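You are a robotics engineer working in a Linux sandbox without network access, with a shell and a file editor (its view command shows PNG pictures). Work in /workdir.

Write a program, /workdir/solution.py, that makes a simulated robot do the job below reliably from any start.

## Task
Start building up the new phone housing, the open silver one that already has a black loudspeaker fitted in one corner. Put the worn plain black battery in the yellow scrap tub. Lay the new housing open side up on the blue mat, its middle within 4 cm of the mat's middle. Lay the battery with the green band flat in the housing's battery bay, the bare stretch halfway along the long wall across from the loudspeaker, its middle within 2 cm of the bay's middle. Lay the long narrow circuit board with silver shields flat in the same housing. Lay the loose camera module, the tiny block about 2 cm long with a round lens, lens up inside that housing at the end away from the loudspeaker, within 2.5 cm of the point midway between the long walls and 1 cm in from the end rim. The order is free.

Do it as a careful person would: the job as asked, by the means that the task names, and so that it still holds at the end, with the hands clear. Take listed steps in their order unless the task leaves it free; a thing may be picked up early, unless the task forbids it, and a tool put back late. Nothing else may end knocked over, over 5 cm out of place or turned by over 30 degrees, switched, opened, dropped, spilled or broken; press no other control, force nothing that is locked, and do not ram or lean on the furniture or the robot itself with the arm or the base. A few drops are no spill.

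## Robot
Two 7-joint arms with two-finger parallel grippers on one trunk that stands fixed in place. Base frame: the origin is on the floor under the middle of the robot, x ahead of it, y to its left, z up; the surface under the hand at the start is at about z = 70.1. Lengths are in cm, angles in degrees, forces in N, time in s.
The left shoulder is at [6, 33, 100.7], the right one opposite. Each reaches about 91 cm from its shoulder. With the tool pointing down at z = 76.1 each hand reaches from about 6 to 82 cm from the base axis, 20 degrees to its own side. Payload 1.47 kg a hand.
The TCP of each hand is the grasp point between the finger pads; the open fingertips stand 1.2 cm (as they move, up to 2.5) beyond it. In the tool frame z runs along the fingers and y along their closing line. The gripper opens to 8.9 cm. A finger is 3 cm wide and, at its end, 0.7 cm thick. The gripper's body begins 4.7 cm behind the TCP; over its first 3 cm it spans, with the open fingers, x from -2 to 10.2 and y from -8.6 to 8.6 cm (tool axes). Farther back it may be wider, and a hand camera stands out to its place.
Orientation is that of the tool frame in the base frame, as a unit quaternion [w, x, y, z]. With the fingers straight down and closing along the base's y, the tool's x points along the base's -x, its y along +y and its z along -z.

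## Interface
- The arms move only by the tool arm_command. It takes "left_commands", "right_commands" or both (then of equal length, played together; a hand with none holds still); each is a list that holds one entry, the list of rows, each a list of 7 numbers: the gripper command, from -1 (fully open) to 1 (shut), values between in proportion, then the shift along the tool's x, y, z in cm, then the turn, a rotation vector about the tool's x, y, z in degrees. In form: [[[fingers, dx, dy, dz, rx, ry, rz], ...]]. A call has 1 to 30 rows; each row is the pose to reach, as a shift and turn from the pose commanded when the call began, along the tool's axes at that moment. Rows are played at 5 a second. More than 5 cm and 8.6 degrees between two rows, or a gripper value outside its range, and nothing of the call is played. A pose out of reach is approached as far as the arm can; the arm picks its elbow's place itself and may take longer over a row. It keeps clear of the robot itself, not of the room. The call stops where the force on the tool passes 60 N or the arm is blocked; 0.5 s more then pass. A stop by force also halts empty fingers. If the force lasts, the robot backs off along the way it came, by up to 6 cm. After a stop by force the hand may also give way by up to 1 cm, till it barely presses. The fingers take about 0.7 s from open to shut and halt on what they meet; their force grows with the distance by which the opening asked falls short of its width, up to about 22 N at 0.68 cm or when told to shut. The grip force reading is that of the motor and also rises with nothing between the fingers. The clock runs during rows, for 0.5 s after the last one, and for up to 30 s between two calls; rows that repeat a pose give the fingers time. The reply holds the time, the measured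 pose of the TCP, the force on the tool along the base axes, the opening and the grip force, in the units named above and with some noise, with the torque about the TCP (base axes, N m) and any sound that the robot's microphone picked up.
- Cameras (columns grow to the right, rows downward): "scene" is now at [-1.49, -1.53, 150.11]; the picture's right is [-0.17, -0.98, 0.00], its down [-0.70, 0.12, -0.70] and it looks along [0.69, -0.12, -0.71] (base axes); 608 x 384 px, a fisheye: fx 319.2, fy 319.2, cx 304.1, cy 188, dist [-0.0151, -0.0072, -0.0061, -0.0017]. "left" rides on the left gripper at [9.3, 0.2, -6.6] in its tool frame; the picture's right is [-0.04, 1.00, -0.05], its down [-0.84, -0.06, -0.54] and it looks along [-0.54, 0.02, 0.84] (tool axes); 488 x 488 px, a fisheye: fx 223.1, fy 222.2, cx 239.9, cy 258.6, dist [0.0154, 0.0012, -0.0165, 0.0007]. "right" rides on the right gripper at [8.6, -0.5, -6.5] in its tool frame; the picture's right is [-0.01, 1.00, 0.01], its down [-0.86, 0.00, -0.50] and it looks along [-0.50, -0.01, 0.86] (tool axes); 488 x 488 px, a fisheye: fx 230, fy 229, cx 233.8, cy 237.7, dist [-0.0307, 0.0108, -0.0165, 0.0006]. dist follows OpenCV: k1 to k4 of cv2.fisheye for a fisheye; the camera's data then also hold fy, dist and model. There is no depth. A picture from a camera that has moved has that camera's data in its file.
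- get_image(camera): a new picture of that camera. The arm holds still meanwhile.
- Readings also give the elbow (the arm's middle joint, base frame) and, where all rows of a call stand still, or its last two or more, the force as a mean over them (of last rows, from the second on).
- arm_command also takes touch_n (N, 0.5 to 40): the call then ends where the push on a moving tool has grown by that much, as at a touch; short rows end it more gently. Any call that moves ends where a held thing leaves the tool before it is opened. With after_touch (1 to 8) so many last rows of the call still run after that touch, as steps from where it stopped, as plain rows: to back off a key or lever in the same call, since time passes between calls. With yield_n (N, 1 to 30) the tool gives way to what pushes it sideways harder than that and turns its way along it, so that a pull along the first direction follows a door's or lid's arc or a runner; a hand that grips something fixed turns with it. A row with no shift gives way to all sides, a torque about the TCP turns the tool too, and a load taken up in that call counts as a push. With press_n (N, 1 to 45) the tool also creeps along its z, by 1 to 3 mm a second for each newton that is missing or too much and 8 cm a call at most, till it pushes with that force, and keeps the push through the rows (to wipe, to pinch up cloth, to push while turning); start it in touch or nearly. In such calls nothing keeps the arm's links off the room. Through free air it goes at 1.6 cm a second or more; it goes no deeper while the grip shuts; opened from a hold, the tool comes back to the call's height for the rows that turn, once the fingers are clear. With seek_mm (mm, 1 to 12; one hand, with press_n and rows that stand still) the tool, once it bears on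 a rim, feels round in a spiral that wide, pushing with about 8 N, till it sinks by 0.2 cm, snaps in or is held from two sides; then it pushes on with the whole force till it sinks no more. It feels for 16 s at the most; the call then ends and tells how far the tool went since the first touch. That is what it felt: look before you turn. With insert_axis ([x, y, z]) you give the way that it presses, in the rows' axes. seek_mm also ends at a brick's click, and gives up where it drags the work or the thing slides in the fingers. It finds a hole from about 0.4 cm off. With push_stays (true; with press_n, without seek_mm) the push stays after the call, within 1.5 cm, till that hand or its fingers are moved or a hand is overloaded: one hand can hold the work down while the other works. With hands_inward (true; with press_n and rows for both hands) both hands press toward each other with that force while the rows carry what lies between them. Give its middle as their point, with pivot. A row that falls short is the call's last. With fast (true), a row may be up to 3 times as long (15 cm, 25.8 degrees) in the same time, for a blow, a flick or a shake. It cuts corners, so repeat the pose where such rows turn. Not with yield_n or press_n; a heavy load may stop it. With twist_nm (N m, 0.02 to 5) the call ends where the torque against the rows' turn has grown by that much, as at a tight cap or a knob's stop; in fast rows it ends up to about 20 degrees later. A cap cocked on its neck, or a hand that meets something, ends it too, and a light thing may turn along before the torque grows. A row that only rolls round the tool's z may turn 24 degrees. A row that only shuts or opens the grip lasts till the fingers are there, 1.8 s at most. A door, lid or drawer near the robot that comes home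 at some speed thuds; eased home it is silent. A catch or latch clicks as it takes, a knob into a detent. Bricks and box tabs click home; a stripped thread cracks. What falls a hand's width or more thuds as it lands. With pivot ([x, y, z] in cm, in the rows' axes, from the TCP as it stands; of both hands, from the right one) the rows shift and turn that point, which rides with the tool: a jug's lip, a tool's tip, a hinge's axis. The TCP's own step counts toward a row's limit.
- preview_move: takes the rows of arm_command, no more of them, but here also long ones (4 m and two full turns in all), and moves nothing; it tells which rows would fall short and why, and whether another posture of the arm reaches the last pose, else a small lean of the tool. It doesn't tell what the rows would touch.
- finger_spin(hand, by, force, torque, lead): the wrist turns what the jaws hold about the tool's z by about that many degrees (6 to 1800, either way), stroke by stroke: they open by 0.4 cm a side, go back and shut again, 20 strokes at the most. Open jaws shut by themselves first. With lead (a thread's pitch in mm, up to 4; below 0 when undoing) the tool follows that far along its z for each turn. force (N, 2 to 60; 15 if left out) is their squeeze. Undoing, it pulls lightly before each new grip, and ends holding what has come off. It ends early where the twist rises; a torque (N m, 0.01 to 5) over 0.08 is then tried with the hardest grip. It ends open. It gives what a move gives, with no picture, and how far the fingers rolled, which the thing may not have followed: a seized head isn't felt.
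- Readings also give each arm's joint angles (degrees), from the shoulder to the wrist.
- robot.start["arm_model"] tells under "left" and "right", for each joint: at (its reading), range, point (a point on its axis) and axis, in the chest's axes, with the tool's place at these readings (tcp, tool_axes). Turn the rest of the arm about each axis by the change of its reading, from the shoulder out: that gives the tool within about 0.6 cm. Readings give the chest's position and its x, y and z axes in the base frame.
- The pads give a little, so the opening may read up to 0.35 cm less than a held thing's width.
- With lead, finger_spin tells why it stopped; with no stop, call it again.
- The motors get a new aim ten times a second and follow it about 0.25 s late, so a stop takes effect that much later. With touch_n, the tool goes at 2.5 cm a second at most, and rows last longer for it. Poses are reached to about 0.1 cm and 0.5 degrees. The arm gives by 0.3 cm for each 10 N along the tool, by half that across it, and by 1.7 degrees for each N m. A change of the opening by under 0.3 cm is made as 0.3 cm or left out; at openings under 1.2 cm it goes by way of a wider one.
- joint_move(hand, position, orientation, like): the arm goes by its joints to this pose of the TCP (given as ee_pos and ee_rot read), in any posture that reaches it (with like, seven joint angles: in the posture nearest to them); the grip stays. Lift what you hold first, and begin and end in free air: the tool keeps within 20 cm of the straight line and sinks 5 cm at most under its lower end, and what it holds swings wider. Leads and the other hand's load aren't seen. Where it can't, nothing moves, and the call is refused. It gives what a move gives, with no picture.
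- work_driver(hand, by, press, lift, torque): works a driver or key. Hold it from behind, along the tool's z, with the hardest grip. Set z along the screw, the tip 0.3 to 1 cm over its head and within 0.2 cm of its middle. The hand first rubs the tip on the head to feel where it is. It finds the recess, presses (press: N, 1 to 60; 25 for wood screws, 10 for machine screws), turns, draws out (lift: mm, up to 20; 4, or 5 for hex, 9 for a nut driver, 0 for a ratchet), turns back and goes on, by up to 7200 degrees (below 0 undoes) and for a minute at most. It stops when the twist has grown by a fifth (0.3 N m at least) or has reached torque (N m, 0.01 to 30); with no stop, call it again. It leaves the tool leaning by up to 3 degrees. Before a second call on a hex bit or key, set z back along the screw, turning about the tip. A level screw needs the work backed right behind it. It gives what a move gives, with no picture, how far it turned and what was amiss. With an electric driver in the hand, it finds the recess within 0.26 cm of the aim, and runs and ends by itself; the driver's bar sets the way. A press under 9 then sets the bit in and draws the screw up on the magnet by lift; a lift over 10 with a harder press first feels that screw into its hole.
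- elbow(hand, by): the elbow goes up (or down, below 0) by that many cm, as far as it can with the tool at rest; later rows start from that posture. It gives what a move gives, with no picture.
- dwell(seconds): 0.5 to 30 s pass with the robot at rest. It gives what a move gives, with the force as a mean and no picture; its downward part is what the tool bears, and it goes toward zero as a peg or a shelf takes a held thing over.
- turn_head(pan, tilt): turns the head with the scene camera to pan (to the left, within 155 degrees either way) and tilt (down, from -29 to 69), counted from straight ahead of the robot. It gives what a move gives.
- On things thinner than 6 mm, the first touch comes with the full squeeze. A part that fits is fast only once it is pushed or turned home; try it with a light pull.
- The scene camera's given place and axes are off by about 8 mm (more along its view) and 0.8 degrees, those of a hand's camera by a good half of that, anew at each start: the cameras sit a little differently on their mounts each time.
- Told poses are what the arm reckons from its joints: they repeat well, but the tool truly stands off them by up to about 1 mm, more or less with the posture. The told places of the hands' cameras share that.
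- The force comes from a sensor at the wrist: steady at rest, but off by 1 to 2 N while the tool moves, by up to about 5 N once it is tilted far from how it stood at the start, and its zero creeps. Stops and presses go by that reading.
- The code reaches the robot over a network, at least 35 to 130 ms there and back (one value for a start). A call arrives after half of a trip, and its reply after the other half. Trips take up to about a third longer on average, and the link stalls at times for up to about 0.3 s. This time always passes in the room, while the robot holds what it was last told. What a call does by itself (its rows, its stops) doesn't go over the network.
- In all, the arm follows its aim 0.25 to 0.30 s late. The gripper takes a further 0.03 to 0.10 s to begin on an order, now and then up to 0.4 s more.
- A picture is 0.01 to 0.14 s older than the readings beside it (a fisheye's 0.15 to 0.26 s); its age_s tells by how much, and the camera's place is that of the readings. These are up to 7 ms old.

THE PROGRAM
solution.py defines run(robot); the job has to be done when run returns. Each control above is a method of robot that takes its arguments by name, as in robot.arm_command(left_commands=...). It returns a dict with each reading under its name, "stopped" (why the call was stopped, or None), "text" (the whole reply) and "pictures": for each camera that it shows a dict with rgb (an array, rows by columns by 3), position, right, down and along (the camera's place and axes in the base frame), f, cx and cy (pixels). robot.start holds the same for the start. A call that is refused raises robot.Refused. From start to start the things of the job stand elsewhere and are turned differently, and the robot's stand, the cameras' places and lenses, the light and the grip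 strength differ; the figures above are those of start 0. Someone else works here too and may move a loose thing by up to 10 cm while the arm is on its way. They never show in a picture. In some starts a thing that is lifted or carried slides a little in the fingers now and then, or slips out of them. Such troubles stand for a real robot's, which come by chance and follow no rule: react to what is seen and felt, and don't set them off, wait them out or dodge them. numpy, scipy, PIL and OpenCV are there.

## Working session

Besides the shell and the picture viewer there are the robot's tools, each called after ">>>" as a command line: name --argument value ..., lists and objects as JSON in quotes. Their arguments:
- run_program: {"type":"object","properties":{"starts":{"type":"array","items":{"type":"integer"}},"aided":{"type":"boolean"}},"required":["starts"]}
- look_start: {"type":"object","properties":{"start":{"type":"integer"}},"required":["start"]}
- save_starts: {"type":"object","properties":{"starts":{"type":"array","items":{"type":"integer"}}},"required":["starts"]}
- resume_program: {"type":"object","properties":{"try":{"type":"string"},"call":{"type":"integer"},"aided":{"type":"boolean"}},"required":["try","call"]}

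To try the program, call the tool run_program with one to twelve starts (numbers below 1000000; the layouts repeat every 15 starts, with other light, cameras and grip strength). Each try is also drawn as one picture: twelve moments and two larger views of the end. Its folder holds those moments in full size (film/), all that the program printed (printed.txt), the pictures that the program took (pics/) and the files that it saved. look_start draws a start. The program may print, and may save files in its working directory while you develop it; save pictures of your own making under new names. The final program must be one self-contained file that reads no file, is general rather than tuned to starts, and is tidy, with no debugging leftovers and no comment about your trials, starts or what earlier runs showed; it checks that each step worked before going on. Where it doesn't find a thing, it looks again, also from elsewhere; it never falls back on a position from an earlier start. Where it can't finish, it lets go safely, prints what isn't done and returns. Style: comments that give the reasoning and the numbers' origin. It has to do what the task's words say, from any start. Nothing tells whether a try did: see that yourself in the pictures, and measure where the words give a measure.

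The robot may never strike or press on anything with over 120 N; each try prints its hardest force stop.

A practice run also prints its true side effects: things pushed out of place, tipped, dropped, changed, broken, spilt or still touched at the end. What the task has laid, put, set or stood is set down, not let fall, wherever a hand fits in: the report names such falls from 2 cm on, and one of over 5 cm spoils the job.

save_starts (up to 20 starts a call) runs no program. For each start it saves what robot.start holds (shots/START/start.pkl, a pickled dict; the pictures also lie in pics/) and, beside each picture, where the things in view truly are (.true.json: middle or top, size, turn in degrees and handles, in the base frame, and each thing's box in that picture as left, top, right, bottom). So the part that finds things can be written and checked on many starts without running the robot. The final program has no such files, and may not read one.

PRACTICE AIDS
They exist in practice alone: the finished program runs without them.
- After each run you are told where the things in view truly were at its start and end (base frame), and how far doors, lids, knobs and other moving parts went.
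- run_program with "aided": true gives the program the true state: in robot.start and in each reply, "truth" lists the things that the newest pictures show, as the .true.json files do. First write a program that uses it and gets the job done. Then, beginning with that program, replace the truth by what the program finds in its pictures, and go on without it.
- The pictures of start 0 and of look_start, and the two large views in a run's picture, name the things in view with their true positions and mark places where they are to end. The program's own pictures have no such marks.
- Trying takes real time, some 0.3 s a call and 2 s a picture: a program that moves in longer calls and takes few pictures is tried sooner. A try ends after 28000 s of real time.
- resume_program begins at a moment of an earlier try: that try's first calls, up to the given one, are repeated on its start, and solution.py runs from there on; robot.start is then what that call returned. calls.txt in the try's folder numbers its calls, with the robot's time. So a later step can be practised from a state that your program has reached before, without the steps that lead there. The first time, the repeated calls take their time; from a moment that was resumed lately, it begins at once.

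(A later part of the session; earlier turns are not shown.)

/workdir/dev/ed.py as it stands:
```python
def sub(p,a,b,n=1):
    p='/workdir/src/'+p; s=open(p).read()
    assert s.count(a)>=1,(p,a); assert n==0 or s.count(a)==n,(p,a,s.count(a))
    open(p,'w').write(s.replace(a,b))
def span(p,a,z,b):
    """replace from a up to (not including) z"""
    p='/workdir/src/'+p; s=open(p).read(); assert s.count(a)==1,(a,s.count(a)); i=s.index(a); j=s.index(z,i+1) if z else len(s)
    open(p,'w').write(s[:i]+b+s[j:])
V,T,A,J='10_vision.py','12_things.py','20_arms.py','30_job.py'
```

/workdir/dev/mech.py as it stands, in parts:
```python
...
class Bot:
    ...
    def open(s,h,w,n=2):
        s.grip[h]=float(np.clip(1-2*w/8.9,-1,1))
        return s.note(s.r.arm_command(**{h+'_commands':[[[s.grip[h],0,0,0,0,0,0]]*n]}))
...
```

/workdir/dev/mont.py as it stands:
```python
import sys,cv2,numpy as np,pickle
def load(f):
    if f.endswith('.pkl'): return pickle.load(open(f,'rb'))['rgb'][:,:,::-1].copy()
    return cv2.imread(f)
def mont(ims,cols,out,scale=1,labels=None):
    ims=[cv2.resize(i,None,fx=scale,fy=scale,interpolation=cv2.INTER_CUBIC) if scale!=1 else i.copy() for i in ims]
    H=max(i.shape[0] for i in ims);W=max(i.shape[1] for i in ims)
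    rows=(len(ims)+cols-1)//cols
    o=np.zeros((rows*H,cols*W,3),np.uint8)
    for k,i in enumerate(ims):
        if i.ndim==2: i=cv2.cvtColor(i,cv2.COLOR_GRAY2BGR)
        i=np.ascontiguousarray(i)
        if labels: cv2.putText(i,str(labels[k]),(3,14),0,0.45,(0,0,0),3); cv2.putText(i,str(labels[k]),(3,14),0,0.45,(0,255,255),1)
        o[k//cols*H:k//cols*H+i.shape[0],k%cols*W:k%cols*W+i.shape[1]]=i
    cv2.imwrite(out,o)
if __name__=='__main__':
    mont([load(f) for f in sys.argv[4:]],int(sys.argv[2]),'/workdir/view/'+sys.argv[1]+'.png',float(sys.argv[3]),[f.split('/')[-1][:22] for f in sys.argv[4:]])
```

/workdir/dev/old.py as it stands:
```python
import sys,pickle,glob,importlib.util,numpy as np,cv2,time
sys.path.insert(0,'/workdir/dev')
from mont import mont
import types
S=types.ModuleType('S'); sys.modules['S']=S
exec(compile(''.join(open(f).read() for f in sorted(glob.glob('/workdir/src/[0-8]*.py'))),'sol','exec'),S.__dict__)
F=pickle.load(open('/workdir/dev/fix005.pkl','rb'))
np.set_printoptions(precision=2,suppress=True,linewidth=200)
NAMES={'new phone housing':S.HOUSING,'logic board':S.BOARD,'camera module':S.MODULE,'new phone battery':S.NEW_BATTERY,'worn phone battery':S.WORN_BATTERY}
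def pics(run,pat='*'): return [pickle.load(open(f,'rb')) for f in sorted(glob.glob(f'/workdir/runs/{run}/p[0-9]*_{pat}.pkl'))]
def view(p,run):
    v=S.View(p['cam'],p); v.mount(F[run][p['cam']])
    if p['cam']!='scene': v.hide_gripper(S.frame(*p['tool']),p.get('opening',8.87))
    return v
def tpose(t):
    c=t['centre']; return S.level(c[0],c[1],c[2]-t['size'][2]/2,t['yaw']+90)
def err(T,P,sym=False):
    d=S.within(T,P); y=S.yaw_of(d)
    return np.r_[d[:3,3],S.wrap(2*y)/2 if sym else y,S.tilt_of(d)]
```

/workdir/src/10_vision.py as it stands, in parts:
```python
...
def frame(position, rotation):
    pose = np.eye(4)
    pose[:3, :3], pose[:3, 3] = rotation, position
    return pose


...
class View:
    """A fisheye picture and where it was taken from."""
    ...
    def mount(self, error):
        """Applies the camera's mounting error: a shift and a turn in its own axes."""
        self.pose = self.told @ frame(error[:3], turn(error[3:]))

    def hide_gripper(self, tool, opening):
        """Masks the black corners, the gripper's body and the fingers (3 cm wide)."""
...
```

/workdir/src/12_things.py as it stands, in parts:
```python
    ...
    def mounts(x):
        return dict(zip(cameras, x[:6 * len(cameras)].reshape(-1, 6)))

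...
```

```bash
cd /workdir
grep -v '  \. \|out of reach\|lies_right  new h\|locate  new h\| plan ' runs/009_start1/log.txt | cut -c1-170 | sed -n '93,150p'; grep '  \. ' runs/009_start1/log.txt | sed -n '1,14p;30,52p' | cut -c1-150
```

```text
233 335.8    fit circuit board [v48 v49] 6 -> [0.77 <72.25 8.49 69.78 y-84.2 t4.2>] moved 0.01 ERR [ 0.   -0.05 -0.07] yaw -0.2 truetilt 0
233 335.8 = locate  circuit board -> <72.24 8.49 69.73 y-84.2 t0.0> (6.5s) ERR [ 0.01 -0.06 -0.12] yaw -0.2 truetilt 0
233 335.8 = lies_right circuit board False local <3.50 -25.98 -0.28 y-158.8 t0.0> true <3.42 -25.90 -0.20 y-159.0 t0.0> 0
233 335.8 > pick  left circuit board <72.24 8.49 69.73 y-84.2 t0.0> G(0.3,-0.87,0,1.75) <0.30 -0.87 2.52 y0.0 t0.0>
235 342.5 = feel left <71.41 8.10 74.23 y-84.2 t0.0> -> 0.09 (0.0s) 
237 343.7    fit circuit board [v50] 3 -> [0.84 <72.27 8.58 69.73 y-84.2 t0.0>] moved 0.10 ERR [-0.09 -0.02 -0.12] yaw -0.2 truetilt 0
239 348.2 = feel left <71.41 8.10 72.23 y-84.2 t0.0> -> 0.13 (0.0s) 
241 350.5 > carry  <48.23 13.80 70.07 y74.6 t0.0> 73.54
244 359.2 = feel left <49.15 13.86 73.69 y74.6 t0.0> -> -0.00 (0.0s) 
246 360.3    inhand v51 0.49 change <0.35 0.00 0.07 y0.0 t7.3> ERR [ 0.42 -0.    0.15] yaw -0.4 truetilt 0 | nominal ERR [0.07 0.   0.08] yaw -0.4 truetilt 0
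246 360.3    fit new housing [v51] 3 -> [0.43 <46.34 11.68 70.01 y74.2 t0.0>] moved 0.33 ERR [-0.22 -0.   -0.04] yaw -0.8 truetilt 0
246 360.3 = still_there  circuit board v51 -> True (0.1s) 
246 360.3 > carry  <48.23 13.80 71.17 y74.6 t0.0> 71.17
248 362.8 > lower  <48.23 13.80 70.07 y74.6 t0.0> 1.06
250 365.3 = feel left <48.98 13.23 72.49 y74.6 t7.3> 0.30 -> 0.82 (0.0s) 
259 376.3    fit new housing [v52 v53] 4 -> [0.57 <46.70 11.98 70.02 y71.8 t0.0>] moved 0.12 ERR [ 0.04  0.12 -0.03] yaw -0.2 truetilt 0
259 376.3    fit new housing [v52 v53] 6 -> [0.58 <46.73 12.01 70.04 y71.7 t1.1>] moved 0.04 ERR [ 0.08  0.1  -0.01] yaw -0.3 truetilt 0
259 376.3    fit circuit board [v52 v53] 4 -> [0.36 <44.34 25.93 70.03 y9.3 t0.0>] moved 0.18 ERR [10.8   7.43 -0.32] yaw -64.7 truetilt 5
259 376.3    fit circuit board [v52 v53] 6 -> [0.35 <44.32 25.95 69.73 y5.5 t10.8>] moved 0.02 ERR [10.81  7.45 -0.62] yaw -68.5 truetilt 5
259 376.3    fit circuit board [v52 v53] 4 -> [0.35 <43.49 9.40 69.26 y-108.2 t0.0>] moved 0.38 ERR [-5.32  3.68 -1.09] yaw -2.2 truetilt 5
259 376.3    fit circuit board [v52 v53] 6 -> [0.34 <43.50 9.36 68.86 y-108.7 t6.1>] moved 0.04 ERR [-5.35  3.66 -1.49] yaw -2.7 truetilt 5
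259 376.3    fit circuit board [v52 v53] 4 -> [0.74 <48.45 13.50 70.30 y73.4 t0.0>] moved 0.16 ERR [-0.01  0.05 -0.05] yaw -0.6 truetilt 5
259 376.3    fit circuit board [v52 v53] 6 -> [0.78 <48.44 13.51 70.34 y73.3 t4.8>] moved 0.01 ERR [-0.01  0.06 -0.01] yaw -0.7 truetilt 5
259 376.3 = locate  circuit board -> <48.44 13.51 70.34 y73.3 t4.8> (1.3s) ERR [-0.01  0.06 -0.01] yaw -0.7 truetilt 5
259 376.3 = lies_right circuit board True local <1.96 -1.15 0.34 y1.7 t3.8> true <2.05 -1.12 0.30 y2.0 t0.0> 5
259 376.3 > settle  new battery
259 376.3    fit new housing [v52 v53] 4 -> [0.57 <46.70 11.98 70.02 y71.8 t0.0>] moved 0.14 ERR [ 0.04  0.12 -0.03] yaw -0.2 truetilt 0
259 376.3    fit new housing [v52 v53] 6 -> [0.58 <46.73 12.01 70.04 y71.7 t1.1>] moved 0.04 ERR [ 0.08  0.1  -0.01] yaw -0.3 truetilt 0
267 391.1    fit new battery [v54 v55] 4 -> [0.91 <70.40 -15.73 69.65 y173.7 t0.0>] moved 0.03 ERR [-0.1   0.06 -0.2 ] yaw -0.3 truetilt 0
267 391.1    fit new battery [v54 v55] 6 -> [0.91 <70.38 -15.73 69.65 y173.7 t1.9>] moved 0.03 ERR [-0.13  0.06 -0.2 ] yaw -0.3 truetilt 0
267 391.1 = locate  new battery -> <70.40 -15.73 69.65 y173.7 t0.0> (1.7s) ERR [-0.1   0.06 -0.2 ] yaw -0.3 truetilt 0
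267 391.1 = lies_right new battery False local <-18.88 -31.21 -0.14 y102.0 t1.1> true <-19.02 -31.10 -0.20 y-78.0 t0.0> 0
267 391.1 > pick  right new battery <70.40 -15.73 69.65 y173.7 t0.0> G(0,0,0,4.2) <0.00 0.00 2.38 y180.0 t0.0>
269 396.1 = feel right <70.40 -15.73 73.88 y-6.3 t0.0> -> -0.03 (0.0s) 
271 397.2    fit new battery [v56] 3 -> [0.89 <70.33 -15.73 69.65 y173.6 t0.0>] moved 0.08 ERR [-0.18  0.05 -0.2 ] yaw -0.4 truetilt 0
273 401.8 = feel right <70.40 -15.73 71.88 y-6.3 t0.0> -> 0.15 (0.0s) 
275 404.1 > carry  <45.32 11.42 70.13 y-108.3 t1.1> 73.54
278 411.8 = feel right <45.36 11.43 73.61 y71.7 t1.1> -> 0.04 (0.0s) 
280 412.9    inhand v57 0.56 change <-0.70 0.00 0.10 y0.0 t8.7> ERR [0.71 0.14 0.15] yaw -0.2 truetilt 1 | nominal ERR [0.01 0.14 0.06] yaw -0.1 truetilt 1
280 412.9    fit new housing [v57] 3 -> [0.38 <46.77 11.96 70.04 y71.3 t1.1>] moved 0.06 ERR [ 0.04  0.05 -0.01] yaw -0.7 truetilt 0
280 412.9 = still_there  new battery v57 -> True (0.1s) 
280 412.9 > carry  <45.32 11.42 71.23 y-108.3 t1.1> 71.23
282 415.1 > lower  <45.32 11.42 70.13 y-108.3 t1.1> 1.06
284 417.7 = feel right <45.25 11.11 72.50 y71.8 t9.4> 0.30 -> 0.89 (0.0s) 
295 432.1    fit new housing [v58 v59] 4 -> [0.47 <47.12 11.83 70.08 y69.7 t0.0>] moved 0.09 ERR [ 0.03 -0.33  0.03] yaw -2.3 truetilt 0
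295 432.1    fit new housing [v58 v59] 6 -> [0.47 <47.06 11.75 70.10 y70.1 t1.7>] moved 0.10 ERR [-0.06 -0.3   0.05] yaw -1.9 truetilt 0
295 432.1    fit new housing [v58 v59] 4 -> [0.47 <47.12 11.83 70.09 y69.7 t0.0>] moved 0.56 ERR [ 0.03 -0.33  0.04] yaw -2.3 truetilt 0
295 432.1    fit new housing [v58 v59] 6 -> [0.47 <47.06 11.75 70.10 y70.1 t1.7>] moved 0.10 ERR [-0.06 -0.3   0.05] yaw -1.9 truetilt 0
295 432.1    fit new housing [v58 v59] 4 -> [0.21 <59.43 19.86 71.22 y-99.5 t0.0>] moved 0.51 ERR [11.47 -9.56  1.17] yaw 8.5 truetilt 0
295 432.1    fit new housing [v58 v59] 6 -> [0.23 <59.43 19.88 71.32 y-100.5 t3.4>] moved 0.02 ERR [11.49 -9.55  1.27] yaw 7.5 truetilt 0
298 437.7    fit new housing [v58 v59] 4 -> [0.47 <47.12 11.83 70.08 y69.7 t0.0>] moved 0.09 ERR [ 0.03 -0.33  0.03] yaw -2.3 truetilt 0
298 437.7    fit new housing [v58 v59] 6 -> [0.47 <47.06 11.75 70.10 y70.1 t1.7>] moved 0.10 ERR [-0.06 -0.3   0.05] yaw -1.9 truetilt 0
298 437.7    fit new housing [v58 v59] 4 -> [0.33 <59.48 30.26 69.37 y89.1 t0.0>] moved 0.92 ERR [21.38 -6.38 -0.68] yaw 17.1 truetilt 0
298 437.7    fit new housing [v58 v59] 6 -> [0.34 <59.46 30.11 69.46 y88.4 t1.5>] moved 0.15 ERR [21.23 -6.42 -0.59] yaw 16.4 truetilt 0
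298 437.7    fit new housing [v58 v59] 4 -> [0.47 <47.12 11.83 70.09 y69.7 t0.0>] moved 0.56 ERR [ 0.03 -0.33  0.04] yaw -2.3 truetilt 0
298 437.7    fit new housing [v58 v59] 6 -> [0.47 <47.06 11.75 70.10 y70.1 t1.7>] moved 0.10 ERR [-0.06 -0.3   0.05] yaw -1.9 truetilt 0
298 437.7    fit new housing [v58 v59] 4 -> [0.21 <59.43 19.86 71.22 y-99.5 t0.0>] moved 0.51 ERR [11.47 -9.56  1.17] yaw 8.5 truetilt 0
298 437.7    fit new housing [v58 v59] 6 -> [0.23 <59.43 19.88 71.32 y-100.5 t3.4>] moved 0.02 ERR [11.49 -9.55  1.27] yaw 7.5 truetilt 0
  1   1.4       . arm_c l [ 37.96  26.01 102.99] o 8.88 F [ 0.3 -0.1  0. ] el [  5.  52. 123.] J [  76  -48  -45  132  -32   86 -136]
  2   4.0       . arm_c r [ 37.94 -26.01 102.96] o 8.88 F [0.3 0.3 0.1] el [ -5. -31. 128.] J [  -6  -31   15  134    8   76 -176]
  3   7.2       . joint l [ 32.05  37.97 102.99] o 8.88 F [ 0.3 -0.2  0. ] el [-10.  29. 126.] J [-14 -43   2 142   1  81 -12]
  4  11.2       . joint r [ 32.02 -37.98 103.01] o 8.88 F [-0.2  0.2  0. ] el [-10. -29. 126.] J [-14 -43   2 143   2  80 -13]
  5  12.4       . turn_ r [ 32.03 -37.96 103.01] o 8.88 F [-0.1  0.2  0. ] el [-10. -29. 126.] J [-14 -43   2 143   2  80 -13]
  8  14.7       . elbow l [ 32.06  37.97 103.01] o 8.88 F [ 0.2 -0.1  0.1] el [-10.  29. 126.] J [-14 -43   2 142   1  81 -12]
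  9  18.1       . arm_c l [49.53 11.37 80.7 ] o 2.00 F [ 0.1 -0.2  0.2] el [ 20.  31. 127.] J [  0  19  26 124 -13  39  35]
 10  25.5       . arm_c l [49.59 11.36 73.03] o 2.00 F [ 0.1 -0.2  0.2] el [ 24.  30. 124.] J [  5  29  21 124 -20  30  40]
 11  27.4       . arm_c l [49.56 11.3  72.61] o 2.00 F [ 0.1 -0.1  0.6] el [ 25.  29. 124.] J [  6  30  20 124 -21  30  41]
 12  29.0       . arm_c l [49.57 11.32 79.06] o 2.00 F [ 0.  -0.2 -0.2] el [ 21.  30. 126.] J [  3  21  24 124 -14  38  36]
 13  29.9       . elbow l [49.57 11.32 79.06] o 2.00 F [ 0.1 -0.3 -0.1] el [ 21.  30. 126.] J [  3  21  24 124 -14  38  36]
 14  31.6       . arm_c l [44.46 27.35 88.26] o 8.88 F [ 0.1 -0.2  0. ] el [  0.  32. 130.] J [  1 -21   9 163  15  13 -14]
 17  33.8       . elbow l [44.51 27.31 88.24] o 8.88 F [ 0.1 -0.3  0.1] el [  1.  32. 130.] J [  1 -20  10 162  15  13 -13]
 18  36.0       . arm_c l [70.29 23.74 86.49] o 8.88 F [ 0.2 -0.3 -0.1] el [ 23.  32. 125.] J [  3  26   5 116  -2   3  -1]
 54  89.6       . elbow r [62.29 -4.47 85.53] o 8.88 F [-0.5  0.7 -0.2] el [ 27. -26. 120.] J [  14   39   17   82  -12   61 -106]
 55  94.0       . arm_c r [72.22  9.74 85.42] o 8.88 F [ 1.  -0.6  0. ] el [ 25. -15. 114.] J [ 46  53 -18  73   7  22  14]
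 58 108.7       . arm_c r [ 31.98 -37.99 102.92] o 8.88 F [-0.5  0.3  0. ] el [-10. -47. 122.] J [ 34 -53 -30 142 -23  87  16]
 59 109.8       . turn_ r [ 32.04 -38.04 102.99] o 8.88 F [ 0.1 -0.2  0.2] el [ -9. -47. 122.] J [ 34 -52 -30 141 -23  87  16]
 62 112.6       . elbow r [ 32.05 -37.96 103.01] o 8.88 F [0.1 0.2 0.2] el [-10. -31. 126.] J [ -7 -43  -2 142  -2  80  -9]
 63 115.4       . arm_c r [ 65.29 -30.13  78.6 ] o 8.88 F [ 0.  -0.1 -0.2] el [ 25. -33. 123.] J [  0  31   2 111  -3  26   2]
 66 117.7       . arm_c r [ 58.21 -30.47  78.64] o 8.88 F [ 0.  -0.6  0.1] el [ 21. -33. 126.] J [  0  20   2 128  -3  19   2]
 69 120.0       . arm_c r [ 63.31 -29.52  78.55] o 8.88 F [ 0.2 -0.5  0.1] el [ 24. -33. 124.] J [  0  28   3 116  -2  24   1]
 72 122.5       . arm_c r [ 56.32 -30.01  78.52] o 8.88 F [ 0.1 -0.6  0. ] el [ 20. -33. 127.] J [  0  18   4 132  -2  18   1]
 75 126.1       . elbow r [ 56.31 -30.02  78.5 ] o 8.88 F [ 0.1 -0.5  0.1] el [ 20. -33. 127.] J [  0  18   4 132  -2  18   1]
 76 128.2       . arm_c r [45.21 -5.48 78.66] o 8.88 F [ 0.5 -0.3 -0.1] el [ 17. -28. 128.] J [ 20  15  13 137 -12  17   9]
 79 130.5       . arm_c l [ 26.45  42.17 103.09] o 8.84 F [-0.1 -0.2  0. ] el [-15.  45. 118.] J [ 24 -63 -28 145 -25  94   9]
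 82 133.0       . arm_c l [ 32.02  37.95 103.06] o 8.88 F [-0.2 -0.2 -0.1] el [-10.  45. 123.] J [ 30 -50 -27 141 -21  86  13]
 83 135.1       . arm_c r [49.35  0.28 78.72] o 5.28 F [-0.1  0.   0. ] el [ 22. -23. 124.] J [ 32  29   6 110  -4  42  50]
 84 138.1       . arm_c r [49.29  0.14 74.16] o 5.28 F [ 0.1 -0.3  0.2] el [ 23. -22. 122.] J [ 32  34   5 111  -5  35  50]
 87 142.5       . arm_c r [49.34  0.25 72.29] o 5.28 F [-0.1  0.1  0.6] el [ 24. -21. 121.] J [ 33  36   5 110  -5  34  51]
 88 143.3       . arm_c r [49.28  0.17 72.43] o 5.28 F [0.4 0.1 0.5] el [ 24. -21. 121.] J [ 33  36   5 110  -5  34  51]
 89 144.7       . arm_c r [49.29  0.19 72.49] o 4.20 F [ 0.3 -0.1  0.4] el [ 24. -21. 121.] J [ 33  36   5 110  -5  34  51]
 90 146.6       . arm_c r [49.38  0.17 77.57] o 4.20 F [ 0.   0.  -0.6] el [ 22. -22. 124.] J [ 32  30   6 111  -4  40  50]
 91 149.4       . arm_c r [ 61.06 -18.14  77.7 ] o 3.32 F [-0.1  0.4 -0.2] el [ 26. -30. 122.] J [  7  34   9 104  -7  43  -8]
 92 150.4       . arm_c r [ 61.09 -18.12  78.95] o 3.32 F [-0.5  0.1  0.1] el [ 26. -30. 123.] J [  7  32  10 104  -7  44  -8]
 93 152.6       . arm_c r [ 63.33 -29.43  78.53] o 8.88 F [-0.2 -0.4 -0.1] el [ 24. -33. 124.] J [  0  28   3 116  -3  24   2]
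 96 155.1       . arm_c r [ 56.3  -29.88  78.51] o 8.88 F [ 0.1 -0.2 -0.3] el [ 20. -33. 127.] J [  0  18   4 132  -2  18   2]
```

```bash
cd /workdir; grep -v '  \. \|out of reach\|lies_right  \|   fit \| plan \|still_th' runs/009_start2/log.txt | cut -c1-150 | awk '/settle  circuit/{f=1} f' | head -64; cat > dev/rec.py <<'E'
from old import *
import os
def load(run,n):
    p=pickle.load(open(glob.glob(f'/workdir/runs/{run}/p{n:03d}_*.pkl')[0],'rb')); p['rgb']=cv2.imdecode(p['rgb'],1); return p
def V(run,n):
    p=load(run,n); v=S.View(p['cam'],p); v.p=p; v.n=n
    if p['cam']!='scene':
        f=f'/workdir/runs/{run}/mounts.pkl'
        if os.path.exists(f): v.mount(pickle.load(open(f,'rb'))[p['cam']])
        v.tool=S.frame(*p['tool']); v.hide_gripper(v.tool,p['opening'])
    return v
if __name__=='__main__':  # rec.py cols scale run:n,n ...
    ims=[];lab=[]
    for a in sys.argv[3:]:
        r,ns=a.split(':')
        for n in ns.split(','): ims.append(load(r,int(n))['rgb'][:,:,::-1].copy()); lab.append(r+':'+n)
    mont(ims,int(sys.argv[1]),'/workdir/view/a.png',float(sys.argv[2]),lab)
E
cd dev; python3 rec.py 3 1.2 009_start1:38,51,57,52,58,41
```

```text
181 277.1 > settle  circuit board
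181 277.1 = locate  new housing -> <47.51 11.59 70.78 y71.2 t0.0> (0.9s) ERR [ 0.09  0.02 -0.07] yaw 0.2 truetilt 0
188 291.7 = locate  circuit board -> <70.81 13.02 70.60 y-23.4 t0.0> (6.1s) ERR [0.01 0.02 0.05] yaw -0.4 truetilt 0
188 291.7 = lies_right circuit board False local <8.85 -21.61 -0.17 y-94.6 t0.0> true <9.00 -21.54 -0.30 y-94.0 t0.0> 0
188 291.7 > pick  left circuit board <70.81 13.02 70.60 y-23.4 t0.0> G(0.3,-0.87,0,1.75) <0.30 -0.87 2.52 y0.0 t0.0>
191 298.3 = feel left <70.74 12.10 75.11 y-23.4 t0.0> -> -0.03 (0.0s) 
194 302.9 = feel left <70.74 12.10 73.11 y-23.4 t0.0> -> 0.03 (0.0s) 
196 305.2    ! stopped in row 3 (left hand): the held thing left the tool; the commanded pose is now the measured one
197 306.7 PRINT Trying again: the fingers didn't close on the circuit board
205 315.1 = locate  new housing -> <47.51 11.62 70.78 y71.2 t1.1> (1.1s) ERR [ 0.11  0.03 -0.07] yaw 0.2 truetilt 0
212 323.2 = locate  circuit board -> <70.68 12.39 70.60 y-23.4 t0.0> (1.0s) ERR [-0.02 -0.02  0.05] yaw -0.4 truetilt 0
212 323.2 = lies_right circuit board False local <8.19 -21.68 -0.49 y-94.6 t1.1> true <8.40 -21.64 -0.30 y-94.0 t0.0> 0
212 323.2 > pick  left circuit board <70.68 12.39 70.60 y-23.4 t0.0> G(-3.5,-0.87,0,1.75) <-3.50 -0.87 2.52 y0.0 t0.0>
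214 328.6 = feel left <67.12 12.98 75.11 y-23.4 t0.0> -> -0.07 (0.0s) 
217 333.0 = feel left <67.12 12.98 73.11 y-23.4 t0.0> -> 0.03 (0.0s) 
219 335.3 > carry  <49.58 13.29 70.85 y71.2 t1.1> 74.32
222 342.4 = feel left <49.24 9.73 74.51 y71.2 t1.1> -> -0.00 (0.0s) 
224 343.5    inhand v46 0.64 change <-0.02 0.00 0.00 y-0.0 t0.8> ERR [-0.08 -0.    0.08] yaw 0.3 truetilt 1 | nominal ERR [-0.06 -0.    0.08] yaw 0.3 
224 343.5 > carry  <49.58 13.29 71.95 y71.2 t1.1> 71.95
226 346.0 > lower  <49.58 13.29 70.85 y71.2 t1.1> 1.06
229 350.8 = feel left <49.24 9.73 73.41 y71.2 t1.1> 0.30 -> 0.35 (0.0s) 
238 362.0 = locate  new housing -> <47.96 11.42 70.77 y71.3 t0.0> (1.1s) ERR [ 0.    0.05 -0.08] yaw 0.3 truetilt 0
238 362.0 = locate  circuit board -> <50.02 13.14 71.02 y71.0 t0.0> (3.5s) ERR [ 0.02  0.09 -0.03] yaw 0.0 truetilt 5
238 362.0 = lies_right circuit board True local <2.30 -1.40 0.25 y-0.2 t0.0> true <2.29 -1.43 0.20 y-0.0 t0.0> 5
238 362.0 > settle  new battery
238 362.0 = locate  new housing -> <47.96 11.42 70.77 y71.3 t0.0> (1.0s) ERR [ 0.    0.05 -0.08] yaw 0.3 truetilt 0
245 376.9 = locate  new battery -> <72.31 5.24 70.51 y170.6 t0.0> (1.8s) ERR [-0.    0.04 -0.14] yaw -0.4 truetilt 0
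245 376.9 = lies_right new battery False local <1.97 -25.04 -0.25 y99.3 t0.0> true <2.05 -24.99 -0.20 y-80.0 t0.0> 0
245 376.9 > pick  left new battery <72.31 5.24 70.51 y170.6 t0.0> G(0,0,0,4.2) <-0.46 0.00 2.61 y180.0 t10.0>
248 383.9 = feel left <72.79 5.16 74.97 y-9.4 t10.0> -> -0.07 (0.0s) 
252 389.5 = feel left <72.79 5.16 72.97 y-9.4 t10.0> -> 0.15 (0.0s) 
254 392.4 > carry  <46.55 10.84 70.83 y71.3 t0.0> 74.32
256 396.0    ! stopped in row 8 (left hand): the held thing left the tool; the commanded pose is now the measured one
256 396.0 PRINT Trying again: the new battery slipped out of the fingers
264 403.9 = locate  new housing -> <47.97 11.41 70.78 y71.2 t0.0> (1.1s) ERR [ 0.    0.03 -0.07] yaw 0.2 truetilt 0
271 411.9 = locate  new battery -> <61.96 8.23 70.98 y122.1 t5.6> (0.4s) ERR [-0.11 -0.1  -0.17] yaw -0.9 truetilt 3
271 411.9 = lies_right new battery False local <1.50 -14.27 0.20 y50.9 t5.6> true <1.56 -14.37 0.30 y-128.0 t0.0> 3
271 411.9 > pick  left new battery <61.96 8.23 70.98 y122.1 t5.6> G(0,0,0,4.2) <0.00 0.00 2.38 y180.0 t0.0>
274 418.4 = feel left <61.60 8.03 75.18 y-57.9 t5.6> -> 0.02 (0.0s) 
278 423.4 = feel left <61.77 8.13 73.19 y-57.9 t5.6> -> 0.54 (0.0s) 
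278 423.4 PRINT Trying again: a finger met something beside the new battery
286 431.0 = locate  new housing -> <47.97 11.40 70.78 y71.2 t0.0> (1.1s) ERR [-0.01  0.03 -0.07] yaw 0.2 truetilt 0
293 439.5 = locate  new battery -> <61.97 8.25 71.07 y122.3 t0.0> (0.3s) ERR [-0.11 -0.08 -0.08] yaw -0.7 truetilt 3
293 439.5 = lies_right new battery False local <1.53 -14.27 0.29 y51.0 t0.0> true <1.56 -14.37 0.30 y-128.0 t0.0> 3
293 439.5 > pick  left new battery <61.97 8.25 71.07 y122.3 t0.0> G(-2,0,0,4.2) <-2.00 0.00 2.38 y180.0 t0.0>
296 445.6 = feel left <63.04 6.56 75.29 y-57.7 t0.0> -> -0.05 (0.0s) 
300 451.3 = feel left <63.04 6.56 73.29 y-57.7 t0.0> -> 0.15 (0.0s) 
303 455.3 PRINT Trying again: the fingers didn't close on the new battery
311 463.9 = locate  new housing -> <47.96 11.40 70.76 y71.2 t0.0> (1.1s) ERR [-0.01  0.04 -0.09] yaw 0.2 truetilt 0
318 472.2 = locate  new battery -> <62.99 8.97 70.94 y124.0 t0.0> (0.4s) ERR [-0.18 -0.13 -0.11] yaw -1.0 truetilt 5
318 472.2 = lies_right new battery False local <2.54 -15.01 0.18 y52.8 t0.0> true <2.58 -15.19 0.20 y-126.0 t0.0> 5
318 472.2 > pick  left new battery <62.99 8.97 70.94 y124.0 t0.0> G(0,0,0,4.2) <0.00 0.00 2.38 y180.0 t0.0>
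321 478.2 = feel left <62.99 8.97 75.17 y-56.0 t0.0> -> 0.03 (0.0s) 
325 483.8 = feel left <62.99 8.97 73.17 y-56.0 t0.0> -> 0.29 (0.0s) 
328 487.6 PRINT Trying again: the fingers didn't close on the new battery
336 495.4 = locate  new housing -> <47.97 11.42 70.76 y71.2 t0.0> (1.2s) ERR [ 0.01  0.04 -0.09] yaw 0.2 truetilt 0
343 503.8 = locate  new battery -> <64.15 9.62 70.81 y123.6 t4.7> (0.4s) ERR [-0.1  -0.12 -0.14] yaw -0.4 truetilt 4
343 503.8 = lies_right new battery False local <3.50 -15.90 0.04 y52.3 t4.7> true <3.60 -16.00 0.10 y-127.0 t0.0> 4
343 503.8 > pick  left new battery <64.15 9.62 70.81 y123.6 t4.7> G(0,0,0,4.2) <0.00 0.00 2.38 y180.0 t0.0>
346 510.3 = feel left <63.94 9.34 75.02 y-56.4 t4.7> -> 0.02 (0.0s) 
350 515.2 = feel left <64.04 9.47 73.02 y-56.4 t4.7> -> 0.59 (0.0s) 
350 515.2 PRINT Trying again: a finger met something beside the new battery
358 523.0 = locate  new housing -> <47.96 11.42 70.80 y71.2 t0.0> (1.1s) ERR [ 0.    0.05 -0.05] yaw 0.2 truetilt 0
365 531.5 = locate  new battery -> <64.15 9.65 70.83 y123.5 t0.0> (0.4s) ERR [-0.13 -0.1  -0.12] yaw -0.5 truetilt 4
```

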